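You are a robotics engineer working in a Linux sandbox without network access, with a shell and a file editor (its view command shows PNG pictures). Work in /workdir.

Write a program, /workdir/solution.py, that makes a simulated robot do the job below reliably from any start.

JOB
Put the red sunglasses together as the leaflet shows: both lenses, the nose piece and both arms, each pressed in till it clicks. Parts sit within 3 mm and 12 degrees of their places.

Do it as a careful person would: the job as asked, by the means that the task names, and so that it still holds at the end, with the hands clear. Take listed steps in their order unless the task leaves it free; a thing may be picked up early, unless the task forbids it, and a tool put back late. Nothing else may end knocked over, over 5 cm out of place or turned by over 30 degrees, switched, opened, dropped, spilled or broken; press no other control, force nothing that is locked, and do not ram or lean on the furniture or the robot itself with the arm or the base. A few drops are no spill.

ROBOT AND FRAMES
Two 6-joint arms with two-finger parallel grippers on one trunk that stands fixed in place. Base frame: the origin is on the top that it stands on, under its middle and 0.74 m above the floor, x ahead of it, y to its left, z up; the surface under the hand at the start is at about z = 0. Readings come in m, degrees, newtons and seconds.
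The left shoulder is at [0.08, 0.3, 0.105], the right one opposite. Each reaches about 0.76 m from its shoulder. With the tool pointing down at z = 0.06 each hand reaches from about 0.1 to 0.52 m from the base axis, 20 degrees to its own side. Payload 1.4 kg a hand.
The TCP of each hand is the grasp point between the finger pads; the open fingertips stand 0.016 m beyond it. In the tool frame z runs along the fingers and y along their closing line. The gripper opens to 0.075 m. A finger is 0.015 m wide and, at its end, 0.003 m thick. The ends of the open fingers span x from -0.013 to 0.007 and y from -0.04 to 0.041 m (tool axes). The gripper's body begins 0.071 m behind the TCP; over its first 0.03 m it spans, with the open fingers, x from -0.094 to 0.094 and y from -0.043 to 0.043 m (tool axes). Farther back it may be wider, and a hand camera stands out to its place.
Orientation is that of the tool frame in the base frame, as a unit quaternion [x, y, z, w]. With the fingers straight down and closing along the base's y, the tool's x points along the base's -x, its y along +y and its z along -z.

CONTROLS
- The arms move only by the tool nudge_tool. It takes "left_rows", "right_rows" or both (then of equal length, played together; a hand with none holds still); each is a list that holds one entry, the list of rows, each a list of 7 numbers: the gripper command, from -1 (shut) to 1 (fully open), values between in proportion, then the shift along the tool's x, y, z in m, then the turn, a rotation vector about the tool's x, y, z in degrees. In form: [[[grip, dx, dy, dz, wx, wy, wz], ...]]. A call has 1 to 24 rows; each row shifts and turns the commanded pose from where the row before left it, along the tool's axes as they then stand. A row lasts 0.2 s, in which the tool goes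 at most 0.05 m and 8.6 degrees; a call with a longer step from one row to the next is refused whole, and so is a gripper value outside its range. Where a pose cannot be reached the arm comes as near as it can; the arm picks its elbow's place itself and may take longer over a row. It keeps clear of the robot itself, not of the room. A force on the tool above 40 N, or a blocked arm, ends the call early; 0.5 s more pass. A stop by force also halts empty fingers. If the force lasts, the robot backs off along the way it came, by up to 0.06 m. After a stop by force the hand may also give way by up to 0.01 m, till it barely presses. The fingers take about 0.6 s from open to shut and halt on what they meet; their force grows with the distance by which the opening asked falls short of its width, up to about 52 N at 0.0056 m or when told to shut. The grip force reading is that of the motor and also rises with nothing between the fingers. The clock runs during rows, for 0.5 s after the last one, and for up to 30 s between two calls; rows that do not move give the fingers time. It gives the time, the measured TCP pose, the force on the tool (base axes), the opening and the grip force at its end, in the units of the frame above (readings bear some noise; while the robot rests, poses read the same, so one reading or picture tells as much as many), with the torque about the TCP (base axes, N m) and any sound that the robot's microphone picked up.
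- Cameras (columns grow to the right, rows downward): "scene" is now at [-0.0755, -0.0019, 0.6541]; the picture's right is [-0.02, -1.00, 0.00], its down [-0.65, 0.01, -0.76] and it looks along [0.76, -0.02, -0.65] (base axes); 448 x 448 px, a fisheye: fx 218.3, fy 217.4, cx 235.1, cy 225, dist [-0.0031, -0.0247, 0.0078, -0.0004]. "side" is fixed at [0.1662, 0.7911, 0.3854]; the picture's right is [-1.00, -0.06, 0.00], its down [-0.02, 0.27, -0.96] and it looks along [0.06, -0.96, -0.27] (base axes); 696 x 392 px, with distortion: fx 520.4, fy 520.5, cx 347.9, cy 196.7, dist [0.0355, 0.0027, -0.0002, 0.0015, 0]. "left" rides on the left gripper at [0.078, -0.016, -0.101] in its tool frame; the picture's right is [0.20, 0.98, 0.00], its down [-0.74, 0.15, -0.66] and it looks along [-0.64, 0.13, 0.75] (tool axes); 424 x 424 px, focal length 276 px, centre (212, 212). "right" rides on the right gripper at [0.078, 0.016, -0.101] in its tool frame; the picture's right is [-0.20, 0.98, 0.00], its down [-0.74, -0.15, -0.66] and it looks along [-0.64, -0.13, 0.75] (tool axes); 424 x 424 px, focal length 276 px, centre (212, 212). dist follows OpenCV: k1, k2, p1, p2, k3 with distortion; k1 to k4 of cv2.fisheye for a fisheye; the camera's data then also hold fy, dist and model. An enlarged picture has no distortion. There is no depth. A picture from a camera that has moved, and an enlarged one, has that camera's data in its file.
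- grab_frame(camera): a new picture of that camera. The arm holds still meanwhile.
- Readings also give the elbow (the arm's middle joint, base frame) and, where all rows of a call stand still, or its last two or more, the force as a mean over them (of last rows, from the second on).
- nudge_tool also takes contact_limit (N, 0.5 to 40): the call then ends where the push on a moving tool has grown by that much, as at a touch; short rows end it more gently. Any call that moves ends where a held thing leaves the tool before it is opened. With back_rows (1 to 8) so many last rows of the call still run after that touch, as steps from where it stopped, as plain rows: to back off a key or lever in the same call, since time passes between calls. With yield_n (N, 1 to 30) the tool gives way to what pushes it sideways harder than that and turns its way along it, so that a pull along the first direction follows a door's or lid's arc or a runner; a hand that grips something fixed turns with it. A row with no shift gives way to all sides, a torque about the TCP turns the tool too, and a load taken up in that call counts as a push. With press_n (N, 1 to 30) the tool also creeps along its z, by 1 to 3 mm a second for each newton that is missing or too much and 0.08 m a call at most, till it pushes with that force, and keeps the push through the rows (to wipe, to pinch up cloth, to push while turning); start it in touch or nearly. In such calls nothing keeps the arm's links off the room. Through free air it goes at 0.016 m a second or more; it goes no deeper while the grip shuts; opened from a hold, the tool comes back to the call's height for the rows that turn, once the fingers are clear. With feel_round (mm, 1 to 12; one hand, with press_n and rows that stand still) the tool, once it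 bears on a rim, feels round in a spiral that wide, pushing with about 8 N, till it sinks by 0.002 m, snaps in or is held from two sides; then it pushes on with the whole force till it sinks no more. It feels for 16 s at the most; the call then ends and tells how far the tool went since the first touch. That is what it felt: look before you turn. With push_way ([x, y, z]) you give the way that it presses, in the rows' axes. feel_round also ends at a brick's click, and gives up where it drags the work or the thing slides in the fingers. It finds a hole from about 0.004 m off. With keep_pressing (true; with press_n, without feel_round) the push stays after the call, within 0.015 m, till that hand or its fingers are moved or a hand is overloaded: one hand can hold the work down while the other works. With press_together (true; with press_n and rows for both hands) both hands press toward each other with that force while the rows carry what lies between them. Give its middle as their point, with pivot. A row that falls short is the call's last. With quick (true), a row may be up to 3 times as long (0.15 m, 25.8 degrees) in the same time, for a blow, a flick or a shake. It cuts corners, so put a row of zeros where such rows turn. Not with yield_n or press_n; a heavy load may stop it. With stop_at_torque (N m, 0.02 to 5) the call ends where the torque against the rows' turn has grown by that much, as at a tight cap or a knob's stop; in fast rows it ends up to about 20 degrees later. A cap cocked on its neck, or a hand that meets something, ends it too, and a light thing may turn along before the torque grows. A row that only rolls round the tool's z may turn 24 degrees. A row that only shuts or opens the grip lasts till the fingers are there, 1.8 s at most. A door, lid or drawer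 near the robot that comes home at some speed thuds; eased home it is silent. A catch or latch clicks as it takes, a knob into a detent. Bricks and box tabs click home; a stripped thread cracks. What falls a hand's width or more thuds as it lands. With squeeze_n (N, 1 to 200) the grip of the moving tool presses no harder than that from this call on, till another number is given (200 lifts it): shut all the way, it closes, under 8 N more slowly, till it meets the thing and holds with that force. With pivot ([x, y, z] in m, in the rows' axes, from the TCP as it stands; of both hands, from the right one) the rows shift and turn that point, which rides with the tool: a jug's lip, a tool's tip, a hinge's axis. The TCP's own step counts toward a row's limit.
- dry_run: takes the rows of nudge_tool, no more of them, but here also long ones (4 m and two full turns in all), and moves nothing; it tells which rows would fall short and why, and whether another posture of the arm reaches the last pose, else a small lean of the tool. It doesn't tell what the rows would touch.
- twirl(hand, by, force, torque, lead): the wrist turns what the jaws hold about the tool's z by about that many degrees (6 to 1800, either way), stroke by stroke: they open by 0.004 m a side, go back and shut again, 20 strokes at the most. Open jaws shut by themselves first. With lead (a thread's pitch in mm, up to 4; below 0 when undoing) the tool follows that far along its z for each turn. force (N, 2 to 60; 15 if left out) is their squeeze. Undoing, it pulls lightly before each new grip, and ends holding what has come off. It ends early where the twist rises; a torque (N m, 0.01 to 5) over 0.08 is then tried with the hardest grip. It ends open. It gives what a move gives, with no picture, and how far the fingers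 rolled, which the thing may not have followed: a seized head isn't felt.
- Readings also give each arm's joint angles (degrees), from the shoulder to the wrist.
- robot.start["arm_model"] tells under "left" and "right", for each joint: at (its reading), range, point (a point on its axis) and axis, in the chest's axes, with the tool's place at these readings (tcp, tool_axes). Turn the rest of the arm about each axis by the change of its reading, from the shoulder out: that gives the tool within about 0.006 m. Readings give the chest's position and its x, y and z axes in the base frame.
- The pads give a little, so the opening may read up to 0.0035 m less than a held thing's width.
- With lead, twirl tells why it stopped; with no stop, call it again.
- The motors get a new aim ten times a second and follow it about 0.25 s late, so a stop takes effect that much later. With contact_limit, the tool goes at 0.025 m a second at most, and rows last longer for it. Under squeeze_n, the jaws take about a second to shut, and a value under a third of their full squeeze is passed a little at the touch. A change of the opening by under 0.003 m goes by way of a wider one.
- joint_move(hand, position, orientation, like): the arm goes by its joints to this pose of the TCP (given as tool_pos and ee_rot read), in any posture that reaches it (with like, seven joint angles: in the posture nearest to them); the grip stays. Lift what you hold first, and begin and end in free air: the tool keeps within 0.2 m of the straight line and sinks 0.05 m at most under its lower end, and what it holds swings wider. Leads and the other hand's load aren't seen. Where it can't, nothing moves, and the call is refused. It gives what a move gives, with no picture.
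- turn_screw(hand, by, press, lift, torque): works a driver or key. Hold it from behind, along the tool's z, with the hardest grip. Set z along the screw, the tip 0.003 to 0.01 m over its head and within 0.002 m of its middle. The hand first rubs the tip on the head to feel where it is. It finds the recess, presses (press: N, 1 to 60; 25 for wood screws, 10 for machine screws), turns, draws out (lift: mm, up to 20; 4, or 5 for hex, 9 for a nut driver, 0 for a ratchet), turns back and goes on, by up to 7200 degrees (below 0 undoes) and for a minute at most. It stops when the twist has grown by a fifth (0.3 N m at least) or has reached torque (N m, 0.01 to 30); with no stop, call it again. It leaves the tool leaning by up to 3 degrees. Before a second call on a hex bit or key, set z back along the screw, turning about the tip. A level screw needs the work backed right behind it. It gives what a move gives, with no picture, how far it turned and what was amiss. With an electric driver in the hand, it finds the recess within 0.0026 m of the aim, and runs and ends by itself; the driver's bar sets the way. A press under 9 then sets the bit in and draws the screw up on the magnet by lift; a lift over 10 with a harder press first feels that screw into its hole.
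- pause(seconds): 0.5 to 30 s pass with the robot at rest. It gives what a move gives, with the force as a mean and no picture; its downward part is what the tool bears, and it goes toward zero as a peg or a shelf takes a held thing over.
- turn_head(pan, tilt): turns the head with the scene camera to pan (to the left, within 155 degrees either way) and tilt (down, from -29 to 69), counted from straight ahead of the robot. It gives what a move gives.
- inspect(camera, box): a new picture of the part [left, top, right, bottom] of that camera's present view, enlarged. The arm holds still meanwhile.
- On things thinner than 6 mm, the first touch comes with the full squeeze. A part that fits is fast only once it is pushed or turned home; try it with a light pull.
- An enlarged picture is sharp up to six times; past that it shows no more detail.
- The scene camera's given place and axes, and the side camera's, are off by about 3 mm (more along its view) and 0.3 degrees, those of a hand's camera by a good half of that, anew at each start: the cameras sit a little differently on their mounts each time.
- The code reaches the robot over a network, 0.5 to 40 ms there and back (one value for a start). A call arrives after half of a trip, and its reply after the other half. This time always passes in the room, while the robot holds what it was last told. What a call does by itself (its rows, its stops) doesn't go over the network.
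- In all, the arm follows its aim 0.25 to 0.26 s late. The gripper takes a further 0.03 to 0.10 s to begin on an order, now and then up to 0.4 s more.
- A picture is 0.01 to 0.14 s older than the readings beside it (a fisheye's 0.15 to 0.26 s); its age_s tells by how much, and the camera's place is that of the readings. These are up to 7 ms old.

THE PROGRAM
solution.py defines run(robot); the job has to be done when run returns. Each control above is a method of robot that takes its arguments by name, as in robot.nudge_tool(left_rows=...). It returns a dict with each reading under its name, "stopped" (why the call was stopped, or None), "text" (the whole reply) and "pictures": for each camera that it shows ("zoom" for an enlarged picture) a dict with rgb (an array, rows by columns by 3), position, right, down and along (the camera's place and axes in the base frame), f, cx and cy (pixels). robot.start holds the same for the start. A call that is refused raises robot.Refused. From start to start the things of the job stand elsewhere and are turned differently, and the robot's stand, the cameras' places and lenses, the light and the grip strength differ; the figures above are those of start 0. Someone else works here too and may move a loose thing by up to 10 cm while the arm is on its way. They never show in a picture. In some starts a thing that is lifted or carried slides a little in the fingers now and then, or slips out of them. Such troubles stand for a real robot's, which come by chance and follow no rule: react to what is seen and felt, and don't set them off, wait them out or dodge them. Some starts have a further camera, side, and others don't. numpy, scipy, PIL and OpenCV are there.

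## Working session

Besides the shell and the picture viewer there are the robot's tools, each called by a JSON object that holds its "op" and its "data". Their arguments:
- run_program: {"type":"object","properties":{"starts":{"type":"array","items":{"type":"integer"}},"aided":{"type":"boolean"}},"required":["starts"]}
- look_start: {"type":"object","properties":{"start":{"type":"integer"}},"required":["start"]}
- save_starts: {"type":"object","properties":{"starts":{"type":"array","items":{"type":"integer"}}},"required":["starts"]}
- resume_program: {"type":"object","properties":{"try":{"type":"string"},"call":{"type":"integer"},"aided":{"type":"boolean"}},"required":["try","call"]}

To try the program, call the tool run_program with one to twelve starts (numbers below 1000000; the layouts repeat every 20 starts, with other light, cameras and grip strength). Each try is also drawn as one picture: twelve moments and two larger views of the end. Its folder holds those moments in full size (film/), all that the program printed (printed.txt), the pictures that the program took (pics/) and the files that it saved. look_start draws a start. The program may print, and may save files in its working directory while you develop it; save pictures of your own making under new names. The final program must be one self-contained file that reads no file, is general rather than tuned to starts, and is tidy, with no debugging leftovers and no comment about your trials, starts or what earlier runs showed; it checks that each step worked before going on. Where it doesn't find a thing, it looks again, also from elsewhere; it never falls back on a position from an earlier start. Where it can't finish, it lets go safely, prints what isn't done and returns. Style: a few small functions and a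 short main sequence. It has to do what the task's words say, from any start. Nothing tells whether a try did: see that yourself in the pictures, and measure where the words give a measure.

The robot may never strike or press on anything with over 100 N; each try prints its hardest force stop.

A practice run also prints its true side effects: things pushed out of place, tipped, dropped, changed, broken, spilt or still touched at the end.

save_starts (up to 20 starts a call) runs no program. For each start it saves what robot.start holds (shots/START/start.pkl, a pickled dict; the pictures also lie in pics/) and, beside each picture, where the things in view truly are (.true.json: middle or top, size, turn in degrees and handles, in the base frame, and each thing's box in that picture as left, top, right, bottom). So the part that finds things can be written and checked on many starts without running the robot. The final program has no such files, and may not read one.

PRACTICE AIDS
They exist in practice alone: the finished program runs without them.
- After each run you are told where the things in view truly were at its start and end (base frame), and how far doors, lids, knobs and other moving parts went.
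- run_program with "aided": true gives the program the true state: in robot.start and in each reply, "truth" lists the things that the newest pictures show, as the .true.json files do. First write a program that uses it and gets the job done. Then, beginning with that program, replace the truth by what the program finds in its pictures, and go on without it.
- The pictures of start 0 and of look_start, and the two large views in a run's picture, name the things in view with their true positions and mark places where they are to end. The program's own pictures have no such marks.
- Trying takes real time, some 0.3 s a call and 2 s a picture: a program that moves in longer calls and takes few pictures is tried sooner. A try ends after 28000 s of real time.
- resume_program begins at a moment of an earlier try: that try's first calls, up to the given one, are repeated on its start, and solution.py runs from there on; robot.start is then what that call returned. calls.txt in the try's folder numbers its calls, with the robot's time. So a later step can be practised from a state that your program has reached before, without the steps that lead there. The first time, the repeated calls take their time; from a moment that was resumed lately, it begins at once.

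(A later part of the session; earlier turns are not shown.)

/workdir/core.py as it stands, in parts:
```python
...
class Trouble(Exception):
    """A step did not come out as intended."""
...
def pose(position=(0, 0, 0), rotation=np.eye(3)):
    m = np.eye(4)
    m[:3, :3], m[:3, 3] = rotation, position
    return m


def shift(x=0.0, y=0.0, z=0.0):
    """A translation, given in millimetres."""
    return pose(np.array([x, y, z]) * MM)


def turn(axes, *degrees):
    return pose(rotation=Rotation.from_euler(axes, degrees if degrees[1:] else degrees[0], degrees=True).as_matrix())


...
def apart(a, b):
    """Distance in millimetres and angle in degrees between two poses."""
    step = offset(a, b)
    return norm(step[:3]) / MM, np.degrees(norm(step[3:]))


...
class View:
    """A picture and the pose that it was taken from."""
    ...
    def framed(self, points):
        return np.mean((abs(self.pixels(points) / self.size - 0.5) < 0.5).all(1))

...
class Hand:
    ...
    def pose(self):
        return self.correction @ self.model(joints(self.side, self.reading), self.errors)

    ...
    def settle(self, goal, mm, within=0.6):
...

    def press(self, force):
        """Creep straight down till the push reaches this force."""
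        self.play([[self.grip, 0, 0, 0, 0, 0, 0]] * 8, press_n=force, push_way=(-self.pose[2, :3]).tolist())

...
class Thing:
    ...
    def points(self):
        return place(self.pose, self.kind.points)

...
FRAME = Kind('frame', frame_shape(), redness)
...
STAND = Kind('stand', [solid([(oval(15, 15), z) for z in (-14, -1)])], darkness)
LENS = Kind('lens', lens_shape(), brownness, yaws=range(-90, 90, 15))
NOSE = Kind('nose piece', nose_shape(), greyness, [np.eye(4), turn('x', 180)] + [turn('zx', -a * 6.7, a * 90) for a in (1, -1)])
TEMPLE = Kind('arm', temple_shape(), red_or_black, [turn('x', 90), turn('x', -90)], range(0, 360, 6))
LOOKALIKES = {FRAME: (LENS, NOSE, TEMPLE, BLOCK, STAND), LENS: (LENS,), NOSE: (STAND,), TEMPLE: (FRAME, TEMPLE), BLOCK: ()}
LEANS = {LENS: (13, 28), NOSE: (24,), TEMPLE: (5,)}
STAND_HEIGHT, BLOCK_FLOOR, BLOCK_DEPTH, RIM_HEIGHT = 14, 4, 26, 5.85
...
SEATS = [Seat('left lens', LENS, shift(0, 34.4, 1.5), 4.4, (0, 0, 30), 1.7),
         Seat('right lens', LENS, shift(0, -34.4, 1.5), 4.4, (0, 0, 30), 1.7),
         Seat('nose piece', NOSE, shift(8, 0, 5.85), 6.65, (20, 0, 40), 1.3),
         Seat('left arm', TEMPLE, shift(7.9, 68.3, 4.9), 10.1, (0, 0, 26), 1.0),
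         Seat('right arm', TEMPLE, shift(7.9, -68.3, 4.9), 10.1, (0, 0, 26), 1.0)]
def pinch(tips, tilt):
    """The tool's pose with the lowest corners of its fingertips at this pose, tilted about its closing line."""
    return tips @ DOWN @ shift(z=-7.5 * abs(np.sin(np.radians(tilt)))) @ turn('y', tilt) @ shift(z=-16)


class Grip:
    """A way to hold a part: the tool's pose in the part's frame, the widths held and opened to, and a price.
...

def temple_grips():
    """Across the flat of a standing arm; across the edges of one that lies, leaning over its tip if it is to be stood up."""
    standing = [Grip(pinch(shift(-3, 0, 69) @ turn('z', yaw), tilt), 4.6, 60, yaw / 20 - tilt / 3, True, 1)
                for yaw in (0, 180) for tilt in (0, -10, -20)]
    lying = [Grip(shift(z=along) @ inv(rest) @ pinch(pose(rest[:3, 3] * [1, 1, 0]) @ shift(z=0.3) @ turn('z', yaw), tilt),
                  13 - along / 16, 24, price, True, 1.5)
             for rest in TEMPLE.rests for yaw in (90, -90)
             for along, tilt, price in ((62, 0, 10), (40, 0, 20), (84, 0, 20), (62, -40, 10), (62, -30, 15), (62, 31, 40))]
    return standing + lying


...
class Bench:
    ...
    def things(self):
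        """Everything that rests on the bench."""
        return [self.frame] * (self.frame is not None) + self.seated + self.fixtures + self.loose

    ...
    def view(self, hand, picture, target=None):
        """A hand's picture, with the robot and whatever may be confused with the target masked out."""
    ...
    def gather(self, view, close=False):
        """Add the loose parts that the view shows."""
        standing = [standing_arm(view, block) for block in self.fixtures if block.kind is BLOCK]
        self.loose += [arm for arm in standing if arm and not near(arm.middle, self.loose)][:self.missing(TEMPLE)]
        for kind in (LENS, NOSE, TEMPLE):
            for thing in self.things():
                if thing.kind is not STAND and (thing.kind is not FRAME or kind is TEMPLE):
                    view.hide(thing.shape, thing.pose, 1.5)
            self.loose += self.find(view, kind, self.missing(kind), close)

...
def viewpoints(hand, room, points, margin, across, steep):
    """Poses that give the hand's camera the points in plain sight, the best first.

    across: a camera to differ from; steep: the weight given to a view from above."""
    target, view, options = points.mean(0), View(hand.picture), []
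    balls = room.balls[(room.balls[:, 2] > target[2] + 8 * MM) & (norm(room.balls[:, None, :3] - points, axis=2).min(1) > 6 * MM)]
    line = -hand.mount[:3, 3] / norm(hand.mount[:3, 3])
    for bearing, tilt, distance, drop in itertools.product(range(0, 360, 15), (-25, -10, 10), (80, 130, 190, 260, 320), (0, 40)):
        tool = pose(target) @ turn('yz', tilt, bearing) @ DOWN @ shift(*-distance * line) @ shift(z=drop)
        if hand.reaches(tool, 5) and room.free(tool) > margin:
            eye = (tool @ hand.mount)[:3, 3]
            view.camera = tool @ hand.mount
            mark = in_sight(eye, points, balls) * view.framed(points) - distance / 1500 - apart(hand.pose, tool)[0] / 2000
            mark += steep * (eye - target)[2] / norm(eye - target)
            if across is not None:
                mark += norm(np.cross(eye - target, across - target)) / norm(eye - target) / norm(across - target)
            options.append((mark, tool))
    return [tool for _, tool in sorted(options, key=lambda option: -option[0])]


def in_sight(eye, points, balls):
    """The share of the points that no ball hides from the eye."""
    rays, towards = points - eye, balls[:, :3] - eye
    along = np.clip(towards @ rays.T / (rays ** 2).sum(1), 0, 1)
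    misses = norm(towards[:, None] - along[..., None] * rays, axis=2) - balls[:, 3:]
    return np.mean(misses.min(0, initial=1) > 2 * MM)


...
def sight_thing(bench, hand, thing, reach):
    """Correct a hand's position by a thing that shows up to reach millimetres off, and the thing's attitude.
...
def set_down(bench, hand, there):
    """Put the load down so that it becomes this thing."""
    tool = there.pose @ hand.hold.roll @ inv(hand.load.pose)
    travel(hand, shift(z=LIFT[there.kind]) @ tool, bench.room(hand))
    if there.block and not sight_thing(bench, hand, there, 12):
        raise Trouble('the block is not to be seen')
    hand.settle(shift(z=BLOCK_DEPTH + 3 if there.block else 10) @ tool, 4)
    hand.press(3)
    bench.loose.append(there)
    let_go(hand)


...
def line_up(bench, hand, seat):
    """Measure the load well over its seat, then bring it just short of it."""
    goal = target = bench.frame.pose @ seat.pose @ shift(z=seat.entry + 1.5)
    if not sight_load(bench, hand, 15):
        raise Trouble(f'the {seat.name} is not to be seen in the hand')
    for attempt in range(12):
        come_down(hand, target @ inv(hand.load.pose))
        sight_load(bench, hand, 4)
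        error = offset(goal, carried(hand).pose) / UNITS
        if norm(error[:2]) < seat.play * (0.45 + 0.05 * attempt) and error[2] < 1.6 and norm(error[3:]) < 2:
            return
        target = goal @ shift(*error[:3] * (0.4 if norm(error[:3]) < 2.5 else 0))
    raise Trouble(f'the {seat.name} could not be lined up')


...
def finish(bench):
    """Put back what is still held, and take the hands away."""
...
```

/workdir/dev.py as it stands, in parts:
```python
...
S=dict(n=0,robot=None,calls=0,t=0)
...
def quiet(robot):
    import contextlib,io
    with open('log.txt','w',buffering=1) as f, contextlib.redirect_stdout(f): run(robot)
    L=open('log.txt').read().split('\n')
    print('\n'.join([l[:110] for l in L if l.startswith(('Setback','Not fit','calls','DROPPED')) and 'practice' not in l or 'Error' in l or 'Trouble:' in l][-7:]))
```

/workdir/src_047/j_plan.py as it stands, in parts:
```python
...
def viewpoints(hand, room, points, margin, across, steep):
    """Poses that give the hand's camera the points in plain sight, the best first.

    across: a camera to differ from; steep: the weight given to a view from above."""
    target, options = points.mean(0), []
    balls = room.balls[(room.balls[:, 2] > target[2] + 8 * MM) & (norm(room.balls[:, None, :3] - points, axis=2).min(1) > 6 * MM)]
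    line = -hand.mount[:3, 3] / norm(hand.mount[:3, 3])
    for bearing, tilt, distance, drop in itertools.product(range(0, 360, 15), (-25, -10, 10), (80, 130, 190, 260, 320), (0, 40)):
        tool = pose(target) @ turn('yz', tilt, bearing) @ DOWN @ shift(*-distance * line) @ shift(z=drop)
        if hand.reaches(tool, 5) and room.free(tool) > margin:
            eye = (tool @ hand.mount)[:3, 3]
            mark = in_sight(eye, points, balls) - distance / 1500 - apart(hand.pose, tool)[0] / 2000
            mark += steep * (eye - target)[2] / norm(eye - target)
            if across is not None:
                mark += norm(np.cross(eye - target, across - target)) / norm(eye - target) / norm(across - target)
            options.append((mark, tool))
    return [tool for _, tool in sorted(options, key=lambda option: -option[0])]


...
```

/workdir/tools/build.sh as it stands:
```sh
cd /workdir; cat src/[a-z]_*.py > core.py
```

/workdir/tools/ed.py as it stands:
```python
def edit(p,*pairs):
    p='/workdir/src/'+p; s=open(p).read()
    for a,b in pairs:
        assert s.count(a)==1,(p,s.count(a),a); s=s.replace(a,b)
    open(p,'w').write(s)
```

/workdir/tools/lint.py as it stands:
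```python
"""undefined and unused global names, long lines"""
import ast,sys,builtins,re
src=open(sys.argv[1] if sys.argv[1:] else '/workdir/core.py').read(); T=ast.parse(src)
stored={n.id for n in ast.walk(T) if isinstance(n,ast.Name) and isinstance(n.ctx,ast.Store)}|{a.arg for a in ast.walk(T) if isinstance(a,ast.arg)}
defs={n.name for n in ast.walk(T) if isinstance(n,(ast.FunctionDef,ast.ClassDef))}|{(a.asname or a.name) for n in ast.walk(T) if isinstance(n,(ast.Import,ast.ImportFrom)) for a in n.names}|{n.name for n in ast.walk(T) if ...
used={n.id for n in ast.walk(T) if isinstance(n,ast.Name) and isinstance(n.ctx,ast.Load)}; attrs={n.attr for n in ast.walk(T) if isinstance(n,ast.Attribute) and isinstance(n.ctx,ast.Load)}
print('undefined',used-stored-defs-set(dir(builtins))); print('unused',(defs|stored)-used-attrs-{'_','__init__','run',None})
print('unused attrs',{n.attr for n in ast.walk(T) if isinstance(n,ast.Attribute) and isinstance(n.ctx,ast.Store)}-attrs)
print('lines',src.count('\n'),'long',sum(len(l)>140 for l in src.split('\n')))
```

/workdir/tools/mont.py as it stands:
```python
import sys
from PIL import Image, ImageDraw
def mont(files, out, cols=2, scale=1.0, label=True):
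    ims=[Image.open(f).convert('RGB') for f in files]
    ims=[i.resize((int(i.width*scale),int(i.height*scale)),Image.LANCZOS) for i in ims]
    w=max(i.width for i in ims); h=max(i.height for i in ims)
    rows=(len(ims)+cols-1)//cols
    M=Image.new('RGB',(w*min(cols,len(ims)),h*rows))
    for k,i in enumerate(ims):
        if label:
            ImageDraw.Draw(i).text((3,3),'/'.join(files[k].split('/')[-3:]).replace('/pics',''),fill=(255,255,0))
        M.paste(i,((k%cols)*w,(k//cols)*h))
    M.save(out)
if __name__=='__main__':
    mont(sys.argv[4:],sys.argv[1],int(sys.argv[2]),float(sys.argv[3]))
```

```bash
cd /workdir; for s in 190 185; do echo == $s; sed -n '/DROPPED/,$p' runs/050_start$s/log.txt | cut -c1-170 | grep -v "back_off\|fit_part\|hover\|File\|\^\^" | sed 's/survey frame.*hints/hints/' | head -64; done
```

```text
== 190
DROPPED left arm [12.46  9.18 33.53] [-0.4  1.2 11.4]
Setback: practice drop.
[250] hints [('arm', array([290., 101.,  11.]))]
[250 t286] plan left grip 19 skew 0 at [276.3 143.5  10.8] [-90.    0.  149.1] stop [423.6 111.6  10.8] [-90.   0. 180.]
[255 t300] go_and_watch left [288.8 140.9  49.6] [-179.9   24.8   44.9]
   075_thing l q0.66 [ 1.54  1.29 -3.31] [-0.7  0.  -0.1]
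   076_thing l q0.63 [ 0.18 -0.63 -0.49] [-0.8 -0.4 -0.3]
   077_thing l q0.69 [-0.38 -1.44 -0.05] [-0.7  0.3 -0.2]
   078_thing l q0.64 [ 0.24 -1.07 -0.35] [ 0.3 -0.4  0.1]
   079_thing l q0.63 [-0.1   0.23 -0.53] [ 0.  -0.1  0.2]
[272 t314] take w 10.7 held [ 0.05  1.81 -0.4 ] [-0.1 -0.  -0.1]
[272 t314] set_down left
[282 t329] plan right grip 27 skew 0 at [423.6 111.6  10.8] [-90.   0. 180.] stop [493.5 -24.1  10.8] [-90.   0.  60.]
   080_thing r q0.88 [1.84 2.07 0.72] [-0.2  0.1  0.5]
   081_thing r q0.84 [-0.44 -0.75  0.28] [-0.5 -0.5  0.7]
   082_thing r q0.69 [-0.79  0.94  0.51] [-0.1  0.2  0.4]
   083_thing r q0.64 [ 0.47 -0.49  1.32] [0.5 0.7 0.4]
[312 t362] take w 7.0 held [ 0.26  1.12 -1.53] [-0.3 -0.1 -0.3]
[312 t362] set_down right
[323 t379] plan right grip 23 skew 0 at [493.5 -24.1  10.8] [-90.   0.  60.] stop False
   084_thing r q0.45 [-5.53  0.03 -9.89] [0.1 4.4 0. ]
   085_close arm q0.75 [505.  -41.9  11.4] [-91.8   9.6  52.3]
   086_close arm q0.68 [503.6 -41.1  14.3] [-87.2   6.   53.2]
[331 t388] look_closely 
Setback: the arm is not where it was.
[341] hints [('arm', array([445.,  -9.,  11.])), ('arm', array([290., 101.,  11.]))]
[343 t420] go_and_watch right [439.8 -67.2  67.8] [-179.9    9.9  -90.1]
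   087_close arm q0.70 [500.2 -46.1  12.8] [-94.4   1.7  47.4]
[344 t420] look_closely 
[346 t436] go_and_watch right [396.7  15.   69.7] [179.7  10.  164.6]
   088_close arm q0.83 [504.6 -42.6   8.3] [-89.   -1.3  52.8]
[347 t436] look_closely arm [502.3 -41.6  10.8] [-89.   -1.3  52.8]
[347 t436] plan right grip 23 skew 0 at [502.3 -41.6  10.8] [-89.   -1.3  52.8] stop False
Setback: row 4 steps farther than a row can; nothing moved.
[361] hints [('arm', array([445.,  -9.,  11.])), ('arm', array([290., 101.,  11.]))]
[363 t470] go_and_watch right [440.4 -67.8  64.9] [179.9   9.9 -90. ]
   089_close arm q0.70 [500.6 -48.2  15.3] [-93.8  -0.3  47.9]
[364 t470] look_closely 
[367 t487] go_and_watch right [397.5  15.4  69.5] [179.9  10.4 164.6]
   090_close arm q0.84 [504.8 -42.1   7.9] [-89.1  -1.8  53. ]
[368 t487] look_closely arm [502.  -40.9  10.9] [-89.1  -1.8  53. ]
[368 t487] plan right grip 23 skew 0 at [502.  -40.9  10.9] [-89.1  -1.8  53. ] stop False
   091_thing r q0.77 [ 0.84 -3.01 -1.84] [-0.1  0.1  1. ]
   092_thing r q0.76 [-0.62  0.47 -1.05] [-0.3  0.3  1.1]
   093_thing r q0.76 [-0.11 -0.26  0.04] [-0.1  0.   1.1]
   094_thing r q0.62 [-0.28 -0.14 -0.34] [0.1 0.2 0.6]
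[392 t530] take w 8.0 held [ 0.27 -0.66 -0.15] [-0.  -0.3  0.2]
   095_frame r q0.55 [0.44 3.05 0.27] [-0.   0.1 -0.2]
   096_frame r q0.55 [-0.11  0.06 -0.02] [-0.   0.  -0.1]
[397 t540] go_and_watch left [192.  195.1 134.9] [179.3  10.  119.4]
   097_frame r q0.62 [-0.09 -0.31  0.38] [-0.   0.  -0.1]
   098_frame r q0.65 [-0.09  0.02  0.  ] [-0.   0.  -0.1]
   099_frame l q0.95 [-1.91 -0.36 -1.75] [-0.3  0.1 -0.3]
   101_load r q0.91 [-0.32  4.59 -2.57] [ 0.3  0.6 -0.5]
[399 t540] sight_load True err [-0.69  3.58 21.53] [ 0.5  0.6 -0. ] held [-0.05  3.93 -2.73] [ 0.2  0.3 -0.3]
   104_load r q0.92 [ 0.11  1.09 -0.14] [ 0.1  0.  -0. ]
[402 t543] sight_load True err [-1.38  0.19 15.22] [0.3 0.4 0.3] held [ 0.06  5.02 -2.87] [ 0.3  0.3 -0.3]
   107_load r q0.93 [-0.03  0.14 -0.14] [-0.  0. -0.]
[405 t545] sight_load True err [ 0.    0.13 11.35] [0.  0.2 0.1] held [ 0.03  5.15 -3.01] [ 0.3  0.4 -0.3]
[407 t548] clicks 5 False  F [-0.9, 0.1, 5.7] [281.   76.6  87.7] [-177.8   60.8  -86.9]
   110_load r q0.44 [-0.47 -0.2   0.04] [-0.1  0.3 -0.1]
[409 t548] sight_load True err [0.49 0.09 1.41] [-4.7  0.1  0.4] held [-1.36 -1.98 -4.73] [-6.5  1.3 -0.7]
[410 t551] clicks 8 False  F [-1.8, -0.6, 7.5] [280.9  81.6  85.8] [-175.6   62.8  -84.3]
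   113_load r q0.37 [-0.1  -0.36  0.08] [-0.1  0.1 -0. ]
== 185
DROPPED left arm [10.43  8.21 27.44] [-2.  -0.7  5.6]
Setback: practice drop.
[215] hints [('arm', array([205., 101.,  11.])), ('arm', array([289.,  99.,  11.]))]
[216 t245] go_and_watch left [218.8 136.   78. ] [-179.4   -9.7   60.1]
   066_close arm q0.82 [268.4 100.1  24.5] [ 99.1  -0.5 -85.9]
[217 t245] look_closely arm [268.8 101.3  26.5] [ 99.1  -0.5 -85.9]
[217 t245] plan left grip 10 skew 0 at [268.8 101.3  26.5] [ 99.1  -0.5 -85.9] stop False
   067_thing l q0.26 [10.33 11.79 -6.78] [-0.5 -0.8  0.1]
   068_close arm q0.33 [ 97.6 139.    1.8] [ -85.    -2.1 -120.1]
[223 t261] look_closely 
Setback: the arm is not where it was.
[234] hints [('arm', array([205., 101.,  11.])), ('arm', array([289.,  99.,  11.]))]
[236 t304] go_and_watch left [219.2 135.3  79. ] [180.   -9.7  59.8]
   069_close arm q0.82 [271.9  96.1  16.2] [ 93.5  -3.7 -89. ]
[237 t304] look_closely arm [272.1  96.7  17.2] [ 93.5  -3.7 -89. ]
[237 t304] plan left grip 9 skew 0 at [272.1  96.7  17.2] [ 93.5  -3.7 -89. ] stop False
   070_thing l q0.31 [ 6.67  2.58 -3.7 ] [-0.8 -0.9  0.1]
   071_close arm q0.38 [ 94.8 141.8   2.2] [ -86.1   -2.9 -120.3]
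[243 t320] look_closely 
Setback: the arm is not where it was.
[253] hints [('arm', array([206., 101.,  11.])), ('arm', array([289.,  99.,  11.]))]
[254 t363] go_and_watch left [219.7 135.2  78.5] [-179.9  -10.    60. ]
   072_close arm q0.81 [269.3 100.3  24.5] [ 99.   -1.3 -86. ]
[255 t363] look_closely arm [269.6 101.2  26. ] [ 99.   -1.3 -86. ]
[255 t363] plan left grip 17 skew 0 at [269.6 101.2  26. ] [ 99.   -1.3 -86. ] stop False
   073_thing l q0.77 [ 9.55  4.14 -0.47] [ 0.1 -4.1  0.5]
   074_thing l q0.72 [-0.67  0.61 -1.36] [-0.   0.  -0.3]
   075_thing l q0.75 [-0.14  0.98 -0.95] [-0.3  0.  -0.4]
   076_thing l q0.72 [-0.1   1.13 -0.12] [-0.3  0.1 -0.3]
   take failed: width 0.0 want 9.1
Setback: the arm was not caught.
Traceback (most recent call last):
ValueError: enough

calls 276 t 388.2 cpu 123
```

```bash
cd /workdir && cp -r src src_050_lying && cp src_047/c_sight.py src/ && python3 - <<'E'
import sys,re; sys.path.insert(0,'tools')
from ed import edit
s=open('src/g_things.py').read(); a=s.index('def temple_grips'); b=s.index('GRIPS = ')
s=s[:a]+'''def temple_grips():
    """Across the flat of a standing arm, half way up."""
    return [Grip(pinch(shift(-3, 0, 69) @ turn('z', yaw), tilt), 4.6, 60, yaw / 20 - tilt / 3, True, 1)
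            for yaw in (0, 180) for tilt in (0, -10, -20)]


'''+s[b:]
open('src/g_things.py','w').write(s)
edit('g_things.py',
("[turn('x', 90), turn('x', -90)], range(0, 360, 6))","[turn('x', 90)])"),
("LEANS = {LENS: (13, 28), NOSE: (24,), TEMPLE: (5,)}","LEANS = {LENS: (13, 28), NOSE: (24,)}"))
edit('j_plan.py',
("""            view.camera = tool @ hand.mount
            mark = in_sight(eye, points, balls) * view.framed(points) - distance / 1500 - apart(hand.pose, tool)[0] / 2000
""","""            mark = in_sight(eye, points, balls) - distance / 1500 - apart(hand.pose, tool)[0] / 2000
"""),
("""    target, view, options = points.mean(0), View(hand.picture), []
""","""    target, options = points.mean(0), []
"""))
edit('i_bench.py',
("""        for kind in (LENS, NOSE, TEMPLE):
            for thing in self.things():
                if thing.kind is not STAND and (thing.kind is not FRAME or kind is TEMPLE):
""","""        for kind in (LENS, NOSE):
            for thing in self.things():
                if thing.kind not in (STAND, FRAME):
"""))
E
sh tools/build.sh; python3 tools/lint.py; diff <(cat src_047/*.py) core.py | grep -c "^[<>]"; grep -n "TEMPLE" core.py | cut -c1-170
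cat > /tmp/sol_giveup.py <<'E'
import sys; sys.path.insert(0,'/workdir')
import core, dev, os
from core import *
_l=core.line_up
class GiveUp(Exception): pass
def run(robot):
    import numpy as np
    y=robot.start['pictures']['scene']['rgb'].sum()
    which={'2':'right lens','3':'nose piece','4':'left arm','5':'right arm'}[os.getcwd().rstrip('/')[-1]] if os.getcwd()[-1] in '2345' else SEATS[1+int(y)%4].name
    def line_up(b,h,s):
        _l(b,h,s)
        if s.name==which: raise GiveUp
    core.line_up=line_up; _run=core.run
    def go(r):
        try: _run(r)
        except GiveUp: print('Setback: giving up on',which); core.finish(dev.S['bench'])
    core.run=go; dev.quiet(robot)
E
cp /tmp/sol_giveup.py solution.py; python3 -c "import solution"
```

```text
undefined set()
unused set()
unused attrs set()
lines 1531 long 0
43
766:TEMPLE = Kind('arm', temple_shape(), red_or_black, [turn('x', 90)])
767:LOOKALIKES = {FRAME: (LENS, NOSE, TEMPLE, BLOCK, STAND), LENS: (LENS,), NOSE: (STAND,), TEMPLE: (FRAME, TEMPLE), BLOCK: ()}
777:         Seat('left arm', TEMPLE, shift(7.9, 68.3, 4.9), 10.1, (0, 0, 26), 1.0),
778:         Seat('right arm', TEMPLE, shift(7.9, -68.3, 4.9), 10.1, (0, 0, 26), 1.0)]
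843:GRIPS = {LENS: lens_grips(), NOSE: nose_grips() + endways_grips(), TEMPLE: temple_grips()}
844:SQUEEZE = {LENS: 20, NOSE: 30, TEMPLE: 40}
927:    view = view.crop(place(foot, TEMPLE.middle), 90)
928:    fits = [fit(shape, TEMPLE.tint, foot @ turn('z', yaw), [view], (1, 1, 0.2, 2, 2, 1), (6, 4, 2.5, 2.5), axes=foot)
931:    return Thing(TEMPLE, m, block=block) if quality > 0.45 else None
1003:            nearer = thing.kind in (BLOCK, TEMPLE) and view.depth(thing.middle) < view.depth(target.middle)
1034:        self.loose += [arm for arm in standing if arm and not near(arm.middle, self.loose)][:self.missing(TEMPLE)]
1072:LIFT = {LENS: 25, NOSE: 25, TEMPLE: 37}
```

{"op": "run_program", "data": {"starts": [192,193,194,195]}}

```text
start 192: the program ran to its end; ended at 144 s after 126 calls; force stops 0; side effects: none; picture: runs/051_start192/film.png
truly, at the start (base frame, m): dark lens middle [0.244, 0.07, 0.024], turned -90.0 degrees; dark lens middle [0.244, -0.23, 0.024], turned -90.0 degrees; sunglasses arm middle [0.347, -0.218, 0.08], turned -90.0 degrees; nose piece middle [0.448, -0.239, 0.015], turned -12.0 degrees; green work board middle [0.334, -0.08, 0.019], turned -90.0 degrees; sunglasses frame middle [0.274, -0.08, 0.016], turned -90.0 degrees; leaflet middle [0.629, -0.041, 0.133], turned -89.0 degrees; folded grey t-shirt middle [0.15, 0.598, 0.029], turned -89.0 degrees; folded grey t-shirt middle [0.157, 0.601, 0.009], turned -91.0 degrees
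truly, at the end (base frame, m): dark lens middle [0.273, -0.045, 0.012], turned -90.0 degrees; dark lens middle [0.242, -0.231, 0.024], turned -90.0 degrees; sunglasses arm middle [0.347, -0.218, 0.08], turned -90.0 degrees; nose piece middle [0.448, -0.239, 0.015], turned -12.0 degrees; green work board middle [0.334, -0.08, 0.019], turned -90.0 degrees; sunglasses frame middle [0.274, -0.08, 0.016], turned -90.0 degrees; leaflet middle [0.629, -0.041, 0.133], turned -89.0 degrees; folded grey t-shirt middle [0.15, 0.598, 0.029], turned -89.0 degrees; folded grey t-shirt middle [0.157, 0.601, 0.009], turned -91.0 degrees
Setback: giving up on right lens
calls 126 t 143.9 cpu 12

start 193: the program ran to its end; ended at 212 s after 176 calls; force stops 0; side effects: none; picture: runs/051_start193/film.png
truly, at the start (base frame, m): dark lens middle [0.244, 0.12, 0.024], turned -90.0 degrees; sunglasses arm middle [0.347, 0.112, 0.08], turned -90.0 degrees; dark lens middle [0.244, -0.18, 0.024], turned -90.0 degrees; sunglasses arm middle [0.347, -0.168, 0.08], turned -90.0 degrees; nose piece middle [0.283, 0.208, 0.015], turned -69.0 degrees; green work board middle [0.334, -0.03, 0.019], turned -90.0 degrees; sunglasses frame middle [0.274, -0.03, 0.016], turned -90.0 degrees; leaflet middle [0.626, -0.067, 0.133], turned -91.0 degrees; folded grey t-shirt middle [0.15, 0.648, 0.029], turned -89.0 degrees
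truly, at the end (base frame, m): dark lens middle [0.273, 0.005, 0.012], turned -90.0 degrees; sunglasses arm middle [0.347, 0.112, 0.08], turned -90.0 degrees; dark lens middle [0.274, -0.064, 0.012], turned -90.0 degrees; sunglasses arm middle [0.347, -0.168, 0.08], turned -90.0 degrees; nose piece middle [0.281, 0.206, 0.015], turned -69.0 degrees; green work board middle [0.334, -0.03, 0.019], turned -90.0 degrees; leaflet middle [0.626, -0.067, 0.133], turned -91.0 degrees; sunglasses frame middle [0.273, -0.03, 0.016], turned -90.0 degrees
Setback: giving up on nose piece
calls 176 t 211.5 cpu 18

start 194: the program ran to its end; ended at 259 s after 233 calls; force stops 0; side effects: none; picture: runs/051_start194/film.png
truly, at the start (base frame, m): dark lens middle [0.244, 0.12, 0.024], turned -90.0 degrees; sunglasses arm middle [0.347, 0.112, 0.08], turned -90.0 degrees; dark lens middle [0.244, -0.18, 0.024], turned -90.0 degrees; sunglasses arm middle [0.347, -0.168, 0.08], turned -90.0 degrees; nose piece middle [0.188, 0.181, 0.015], turned 145.0 degrees; green work board middle [0.334, -0.03, 0.019], turned -90.0 degrees; sunglasses frame middle [0.274, -0.03, 0.016], turned -90.0 degrees; leaflet middle [0.622, -0.048, 0.133], turned -92.0 degrees; folded grey t-shirt middle [0.15, 0.648, 0.029], turned -89.0 degrees
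truly, at the end (base frame, m): dark lens middle [0.274, 0.005, 0.012], turned -89.0 degrees; sunglasses arm middle [0.364, 0.114, 0.091], turned -90.0 degrees; dark lens middle [0.274, -0.064, 0.012], turned -91.0 degrees; sunglasses arm middle [0.347, -0.168, 0.08], turned -90.0 degrees; nose piece middle [0.275, -0.03, 0.021], turned -90.0 degrees; green work board middle [0.334, -0.03, 0.019], turned -90.0 degrees; sunglasses frame middle [0.274, -0.03, 0.016], turned -90.0 degrees; leaflet middle [0.622, -0.048, 0.133], turned -92.0 degrees
Setback: giving up on left arm
calls 233 t 258.6 cpu 20

start 195: the program ran to its end; ended at 387 s after 366 calls; force stops 0; side effects: none; picture: runs/051_start195/film.png
truly, at the start (base frame, m): dark lens middle [0.244, 0.17, 0.024], turned -90.0 degrees; sunglasses arm middle [0.347, 0.162, 0.08], turned -90.0 degrees; dark lens middle [0.244, -0.13, 0.024], turned -90.0 degrees; sunglasses arm middle [0.347, -0.118, 0.08], turned -90.0 degrees; nose piece middle [0.329, -0.011, 0.015], turned -35.0 degrees; green work board middle [0.334, 0.02, 0.019], turned -90.0 degrees; sunglasses frame middle [0.274, 0.02, 0.016], turned -90.0 degrees; leaflet middle [0.626, 0.05, 0.133], turned -92.0 degrees
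truly, at the end (base frame, m): dark lens middle [0.273, 0.054, 0.012], turned -89.0 degrees; sunglasses arm middle [0.274, 0.088, 0.081], turned -90.0 degrees; dark lens middle [0.274, -0.015, 0.012], turned -89.0 degrees; sunglasses arm middle [0.327, -0.12, 0.087], turned -90.0 degrees; nose piece middle [0.274, 0.02, 0.021], turned -90.0 degrees; green work board middle [0.334, 0.02, 0.019], turned -90.0 degrees; sunglasses frame middle [0.273, 0.02, 0.016], turned -90.0 degrees; leaflet middle [0.626, 0.05, 0.133], turned -92.0 degrees
Setback: the lens slipped out.
Setback: the left arm could not be lined up.
Setback: giving up on right arm
calls 366 t 387.0 cpu 34
```

```bash
cd /workdir; sed -n '/fit_part  left arm/,/fit_part  right arm/p' runs/051_start195/log.txt | grep -v "_frame\|_load [lr] q[01].[789]\|_load [lr] q1" | cut -c1-150 | head -50; tail -5 runs/051_start194/log.txt | cut -c1-150; python3 tools/mont.py view/a.png 2 0.8 $(ls runs/051_start194/film/*.png | tail -1) $(ls runs/051_start195/film/*.png | tail -1) $(ls runs/051_start194/*_thing.jpg | tail -1) $(ls runs/051_start195/*_thing.jpg | tail -1)
```

```text
[184 t210] fit_part  left arm
[184 t210] plan left grip 0 skew 0 at [352.1 163.5  12. ] [-0.7 -0.6  0.7] stop False
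[184 t210] hover 
   063_thing l q0.99 [-1.86  1.33 -1.49] [-0.2 -0.1 -0.7]
   064_thing l q0.99 [-0.25 -0.7   0.23] [-0.2 -0.4  0. ]
   065_thing l q0.98 [ 0.53  0.47 -0.41] [ 0.1 -0.1 -0. ]
   066_thing l q0.98 [0.09 0.53 0.11] [0.  0.  0.1]
[213 t239] take w 4.8 held [ 0.34  0.28 -0.53] [ 0.2 -0.2  0.2]
[217 t246] go_and_watch right [ 309.5 -177.3  159.6] [-179.9   24.5  -75.5]
[219 t246] sight_load True err [ 1.77 -0.9  26.54] [-0.3  0.3 -0.3] held [1.19 0.18 0.12] [-0.   2.8  0.1]
[222 t249] sight_load True err [ 0.12  1.32 11.49] [0.  0.7 0.2] held [0.66 0.16 0.02] [-0.1  3.1  0.1]
[225 t251] sight_load True err [-2.2   1.41 11.09] [ 0.1  0.2 -0.2] held [0.52 0.14 0.05] [-0.1  3.3  0.1]
[228 t253] sight_load True err [ 0.14 -1.62 12.22] [-0.2  0.1 -0.2] held [0.59 0.13 0.02] [-0.1  3.4  0.1]
[231 t255] sight_load True err [ 1.59  0.73 12.25] [0.1 0.2 0.3] held [0.55 0.11 0.01] [-0.1  3.5  0. ]
[234 t257] sight_load True err [-0.65 -0.36 10.45] [0.  0.1 0.1] held [0.37 0.15 0.07] [-0.1  3.7  0. ]
[237 t259] sight_load True err [-0.07  1.24  9.94] [0.  0.2 0.2] held [0.29 0.11 0.07] [-0.1  3.8  0. ]
[240 t261] sight_load True err [ 1.18 -0.27 12.08] [-0.1  0.  -0.2] held [0.37 0.13 0.01] [-0.1  3.8  0. ]
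[243 t263] sight_load True err [-0.89  0.25 10.27] [-0.   0.1  0.1] held [0.26 0.11 0.06] [-0.1  3.9  0. ]
[246 t265] sight_load True err [-0.8  -0.69 12.38] [-0.1 -0.   0.1] held [0.31 0.14 0.07] [-0.1  3.9  0. ]
[249 t267] sight_load True err [ 1.25  1.25 13.21] [-0.1 -0.   0. ] held [0.37 0.1  0.05] [-0.2  3.9  0. ]
[252 t269] sight_load True err [-0.26 -0.09 13.47] [ 0.2  0.  -0.3] held [0.31 0.13 0.09] [-0.2  3.9  0. ]
[255 t271] sight_load True err [-0.38  1.78 10.03] [ 0.2  0.1 -0.2] held [0.16 0.09 0.08] [-0.2  3.9  0. ]
Setback: the left arm could not be lined up.
[255 t271] back_off 
[268] survey frame [272.  24.   8.] 0; arm [ 352. -116.   12.] -1 hints [('lens', array([272.,  58.,  10.]))]
[268 t282] fit_part  left arm
[273 t292] go_and_watch right [ 309.8 -174.6  157.5] [179.8  24.6 -75.1]
[275 t292] sight_load True err [ 2.3   0.76 27.9 ] [ 0.2 -3.   0.5] held [0.81 0.12 0.19] [-0.3  3.5  0.3]
[278 t295] sight_load True err [ 0.04  1.59 11.44] [ 0.2  0.1 -0.2] held [ 0.11 -0.02  0.05] [-0.3  3.7  0.2]
[281 t297] sight_load True err [-1.79  0.43 10.06] [ 0.1  0.2 -0.2] held [ 0.26 -0.02  0.09] [-0.3  3.7  0.2]
[284 t299] sight_load True err [-0.39  1.26 11.58] [ 0.   0.1 -0. ] held [0.41 0.   0.12] [-0.3  3.8  0.3]
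[287 t301] sight_load True err [ 0.05 -1.55 12.49] [-0.1  0.1  0. ] held [0.3  0.01 0.11] [-0.3  3.9  0.3]
[290 t303] sight_load True err [-0.47 -0.41 12.22] [-0.1 -0.   0.1] held [0.34 0.04 0.14] [-0.3  3.9  0.3]
[292] !! nudge_tool None ['heard: snap'] [1.7, -1.4, 7.9] [1.6, -0.6, 0.2]
[292 t307] clicks 5 True heard: snap F [1.7, -1.4, 7.9] [270.1  91.   96.9] [179.8   3.9 179.7]
[295 t311] fit_part  right arm
[211 t228] back_off 
[217 t239] set_down left
   086_thing l q0.88 [-0.02  1.33 -0.81] [ 0.3 -0.9  0.2]
[230 t254] back_off 
calls 233 t 258.6 cpu 20
```

View /workdir/view/a.png

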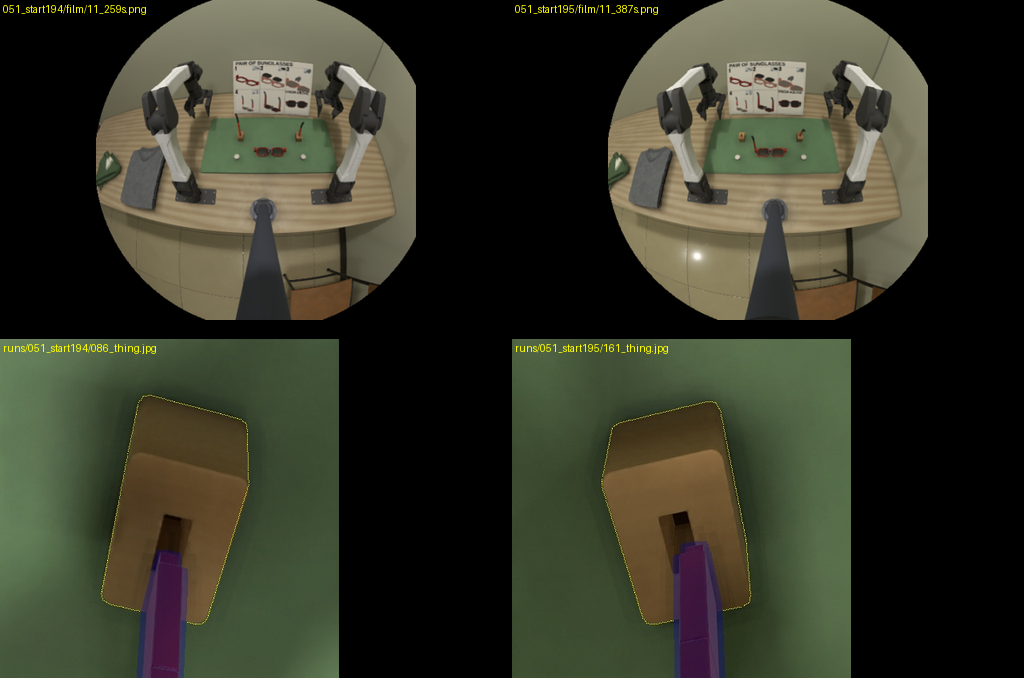

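```bash
cd /workdir && sed -n 216,233p runs/051_start194/calls.txt | tr '\n' ';'; cat > solution.py <<'E'
from scipy.spatial.transform import Rotation
def run(robot):
    r=robot.start; print(r['left_tool_pos'], r['left_width'])
    for i in range(3):
        R=Rotation.from_quat(r['left_ee_rot']).as_matrix()
        r=robot.nudge_tool(left_rows=[[[-1,0,0,0,0,0,0]]*8],press_n=3,push_way=(-R[2]).tolist())
        print(r['left_tool_pos'], r['left_ft_force'], r['stopped'])
E
```

```text
216 237.9 s nudge_tool;217 238.6 s nudge_tool;218 240.9 s nudge_tool;219 241.7 s nudge_tool;220 242.8 s nudge_tool;221 243.5 s nudge_tool;222 243.5 s inspect;223 244.7 s nudge_tool;224 245.4 s nudge_tool;225 246.1 s nudge_tool;226 246.8 s nudge_tool;227 248.9 s nudge_tool;228 250.2 s nudge_tool;229 252.0 s nudge_tool;230 253.9 s nudge_tool;231 255.1 s nudge_tool;232 257.2 s nudge_tool;233 258.6 s nudge_tool;
```

{"op": "resume_program", "data": {"try": "051_start194", "call": 226}}

```text
start 194: the program ran to its end; ended at 253 s after 3 calls; force stops 0; side effects: shades arm0 is still touched; picture: runs/052_start194/film.png
truly, at the start (base frame, m): dark lens middle [0.244, 0.12, 0.024], turned -90.0 degrees; sunglasses arm middle [0.347, 0.112, 0.08], turned -90.0 degrees; dark lens middle [0.244, -0.18, 0.024], turned -90.0 degrees; sunglasses arm middle [0.347, -0.168, 0.08], turned -90.0 degrees; nose piece middle [0.188, 0.181, 0.015], turned 145.0 degrees; green work board middle [0.334, -0.03, 0.019], turned -90.0 degrees; sunglasses frame middle [0.274, -0.03, 0.016], turned -90.0 degrees; leaflet middle [0.622, -0.048, 0.133], turned -92.0 degrees; folded grey t-shirt middle [0.15, 0.648, 0.029], turned -89.0 degrees
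truly, at the end (base frame, m): dark lens middle [0.274, 0.005, 0.012], turned -89.0 degrees; sunglasses arm middle [0.344, 0.112, 0.096], turned -89.0 degrees; dark lens middle [0.274, -0.064, 0.012], turned -91.0 degrees; sunglasses arm middle [0.347, -0.168, 0.08], turned -90.0 degrees; nose piece middle [0.275, -0.03, 0.021], turned -90.0 degrees; green work board middle [0.334, -0.03, 0.019], turned -90.0 degrees; sunglasses frame middle [0.274, -0.03, 0.016], turned -90.0 degrees; leaflet middle [0.622, -0.048, 0.133], turned -92.0 degrees
[0.3462, 0.1142, 0.1293] 0.005
[0.3467, 0.1134, 0.1213] [-0.2, 0.9, 1.1] None
[0.3462, 0.114, 0.1143] [-0.3, -0.6, 4.2] None
[0.3463, 0.114, 0.1142] [1.0, -0.6, 5.5] None
```

```bash
cd /workdir && cat > solution.py <<'E'
from scipy.spatial.transform import Rotation
def run(robot):
    r=robot.start; print(r['left_tool_pos'], r['left_width'])
    for i in range(2):
        R=Rotation.from_quat(r['left_ee_rot']).as_matrix()
        r=robot.nudge_tool(left_rows=[[[-1,0,0,0,0,0,0]]*8],press_n=5,feel_round=3,push_way=(-R[2]).tolist())
        print(r['left_tool_pos'], r['left_ft_force'], r['stopped'], r['t'])
E
python3 -c "import solution"
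```

```text
(no output)
```

{"op": "resume_program", "data": {"try": "051_start194", "call": 226}}

```text
start 194: the program ran to its end; ended at 284 s after 2 calls; force stops 0; side effects: shades arm0 is still touched; picture: runs/053_start194/film.png
truly, at the start (base frame, m): dark lens middle [0.244, 0.12, 0.024], turned -90.0 degrees; sunglasses arm middle [0.347, 0.112, 0.08], turned -90.0 degrees; dark lens middle [0.244, -0.18, 0.024], turned -90.0 degrees; sunglasses arm middle [0.347, -0.168, 0.08], turned -90.0 degrees; nose piece middle [0.188, 0.181, 0.015], turned 145.0 degrees; green work board middle [0.334, -0.03, 0.019], turned -90.0 degrees; sunglasses frame middle [0.274, -0.03, 0.016], turned -90.0 degrees; leaflet middle [0.622, -0.048, 0.133], turned -92.0 degrees; folded grey t-shirt middle [0.15, 0.648, 0.029], turned -89.0 degrees
truly, at the end (base frame, m): dark lens middle [0.274, 0.005, 0.012], turned -89.0 degrees; sunglasses arm middle [0.344, 0.112, 0.08], turned -89.0 degrees; dark lens middle [0.274, -0.064, 0.012], turned -91.0 degrees; sunglasses arm middle [0.347, -0.168, 0.08], turned -90.0 degrees; nose piece middle [0.275, -0.03, 0.021], turned -90.0 degrees; green work board middle [0.334, -0.03, 0.019], turned -90.0 degrees; sunglasses frame middle [0.274, -0.03, 0.016], turned -90.0 degrees; leaflet middle [0.622, -0.048, 0.133], turned -92.0 degrees
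[0.3462, 0.1142, 0.1293] 0.005
[0.3477, 0.1149, 0.0978] [-4.5, 0.8, 4.6] None 267.3
[0.3463, 0.1154, 0.0981] [2.6, -2.8, 4.9] None 284.2
```

```bash
cd /workdir && python3 - <<'E'
import sys; sys.path.insert(0,'tools')
from ed import edit
edit('k_work.py',
("""    if there.block and not sight_thing(bench, hand, there, 12):
        raise Trouble('the block is not to be seen')
    hand.settle(shift(z=BLOCK_DEPTH + 3 if there.block else 10) @ tool, 4)
    hand.press(3)
""","""    if not there.block:
        hand.settle(shift(z=10) @ tool, 4)
        hand.press(3)
    elif sight_thing(bench, hand, there, 12):
        hand.settle(shift(z=BLOCK_DEPTH + 3) @ tool, 4)
        hand.press(5, feel_round=3)
    else:
        raise Trouble('the block is not to be seen')
"""),
("error[2] < 1.6 and norm","error[2] < 1.6 + 0.1 * attempt and norm"))
edit('e_hand.py',
("    def press(self, force):","    def press(self, force, **options):"),
("press_n=force, push_way=(-self.pose[2, :3]).tolist())","press_n=force, push_way=(-self.pose[2, :3]).tolist(), **options)"))
E
sh tools/build.sh; python3 tools/lint.py; cat src/a_head.py; sed -n 1,30p src/h_survey.py; grep -n "#" core.py | cut -c1-150
```

```text
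undefined set()
unused set()
unused attrs set()
lines 1535 long 0
"""Assemble the sunglasses: both lenses, the nose piece, then both arms.

Poses are 4 x 4 matrices in the base frame, in metres. Parts are located by fitting their outlines to
pictures; a hand's reading is corrected by what its own camera shows.
"""
import itertools
import re
from collections import namedtuple
from contextlib import suppress

import cv2
import numpy as np
from numpy.linalg import inv, norm
from scipy.ndimage import map_coordinates
from scipy.sparse.csgraph import dijkstra
from scipy.spatial import ConvexHull, KDTree
from scipy.spatial.transform import Rotation

MM = 0.001
UNITS = np.repeat([MM, np.pi / 180], 3)
BOARD_TOP = 8 * MM


class Trouble(Exception):
    """A step did not come out as intended."""


# ---------------------------------------------------------------- poses

def pose(position=(0, 0, 0), rotation=np.eye(3)):
    m = np.eye(4)
    m[:3, :3], m[:3, 3] = rotation, position
    return m


def shift(x=0.0, y=0.0, z=0.0):
    """A translation, given in millimetres."""
    return pose(np.array([x, y, z]) * MM)


def turn(axes, *degrees):
    return pose(rotation=Rotation.from_euler(axes, degrees if degrees[1:] else degrees[0], degrees=True).as_matrix())


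def twist(step):
    return pose(step[:3], Rotation.from_rotvec(step[3:]).as_matrix())


def offset(a, b):
    """The shift and rotation vector that lead from pose a to pose b, in the axes of a."""
    m = inv(a) @ b
    return np.r_[m[:3, 3], Rotation.from_matrix(m[:3, :3]).as_rotvec()]


def apart(a, b):
    """Distance in millimetres and angle in degrees between two poses."""
    step = offset(a, b)
    return norm(step[:3]) / MM, np.degrees(norm(step[3:]))


def between(a, b, mm, degrees):
    """Evenly spaced poses from a (left out) to b."""
    distance, angle = apart(a, b)
    count = int(max(distance / mm, angle / degrees)) + 1
    step = offset(a, b)
    return [a @ twist(step * (i + 1) / count) for i in range(count)]


def place(m, points):
    return points @ m[:3, :3].T + m[:3, 3]


def raised(tool, mm):
    """The tool's pose drawn back upward, as steeply as can be without either finger moving sideways."""
    way = np.cross(tool[:3, 1], np.cross([0, 0, 1], tool[:3, 1]))
    return shift(*mm * way / norm(way)) @ tool


def heading(m):
    return np.degrees(np.arctan2(m[1, 0], m[0, 0]))


DOWN = turn('y', 180)


# ---------------------------------------------------------------- finding things

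def overview(robot):
    """The work area as one large view from the head, pieced together from enlarged pictures."""
    whole = View(robot.grab_frame(camera='scene')['pictures']['scene'])
    camera = pose(whole.camera[:3, 3]) @ turn('xzy', 180, -90, -30)
    picture = dict(rgb=np.zeros((720, 1300, 3), np.uint8), f=1000, cx=650, cy=360)
    ground = View(picture, camera).on_level(np.moveaxis(np.mgrid[:720, :1300][::-1], 0, -1), 0)
    best = np.zeros((720, 1300))
    for x, y in itertools.product((140, 370), (260, 0, -260)):
        tile = View(enlarge(robot, 'scene', whole, place(shift(x, y), brick(-130, 130, -145, 145, 0, 0)), 0))
        at = tile.pixels(ground).astype(np.float32)
        inside = np.minimum(at, tile.size - 1 - at).min(2)
        picture['rgb'][inside > best] = cv2.remap(tile.picture['rgb'], at, None, cv2.INTER_LINEAR)[inside > best]
        best = np.maximum(best, inside)
    view = View(picture, camera, colour_gain(picture, 1))
    view.hidden = best < 2
    return view


def find_board(view):
    """The board's pose, with x away from the robot, and half its length and width."""
    green = is_green(view.rgb, 1.2) & ~view.hidden
    outlines, _ = cv2.findContours(green.astype(np.uint8), cv2.RETR_EXTERNAL, cv2.CHAIN_APPROX_NONE)
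    if not outlines:
        raise Trouble('the board is not to be seen')
    edge = view.on_level(max(outlines, key=cv2.contourArea)[:, 0], BOARD_TOP)
    middle, _, angle = cv2.minAreaRect((edge[:, :2] / MM).astype(np.float32))
28:# ---------------------------------------------------------------- poses
86:# ---------------------------------------------------------------- shapes (given in millimetres)
160:# ---------------------------------------------------------------- fitting shapes to pictures
376:# ---------------------------------------------------------------- the robot's build
692:# ---------------------------------------------------------------- the things of the job
771:# entry: the height over the seat at which a part meets the frame; clear: a place over the seat where it shows against
772:# the board; play: how far off it may be and still find its way in. In millimetres.
847:# ---------------------------------------------------------------- finding things
1070:# ---------------------------------------------------------------- planning
1186:# ---------------------------------------------------------------- looking with the hands
1296:# ---------------------------------------------------------------- the steps
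```

```bash
cd /workdir && python3 - <<'E'
import re
for f,t in (('e_hand','the hands and the room round them'),('f_route','finding a way'),('i_bench','the bench')):
    p=f'src/{f}.py'; s=open(p).read().lstrip('\n')
    open(p,'w').write('\n\n# '+'-'*64+' '+t+'\n\n'+s)
E
sh tools/build.sh; python3 tools/lint.py; grep -n "^# ---" core.py | cut -c1-6,66-; grep -n "open(\|pickle\|truth\|print(" core.py | cut -c1-140; cp core.py solution.py; cp -r src src_054; cd /tmp && python3 -c "
import sys; sys.path.insert(0,'/workdir'); import solution; print(solution.run)"; python3 -m pyflakes /workdir/solution.py 2>&1 | head -3
```

```text
undefined set()
unused set()
unused attrs set()
lines 1541 long 0
28:# ----- poses
86:# ----- shapes (given in millimetres)
160:# ----- fitting shapes to pictures
376:# ----- the robot's build
404:# ----- the hands and the room round them
637:# ----- finding a way
696:# ----- the things of the job
851:# ----- finding things
938:# ----- the bench
1076:#------ planning
1192:#------ looking with the hands
1302:#------ the steps
650:    def is_open(a, b):
653:    if is_open(start, goal):
677:                    known[edge] = is_open(nodes[edge[0]], nodes[edge[1]])
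1539:            print(f'Setback: {trouble}.')
1541:    print('Not fitted: ' + ', '.join(seat.name for seat in bench.empty) if bench.empty else 'All five parts have clicked in.')
<function run at 0x7f272ec379c0>
python3.13: No module named pyflakes
```

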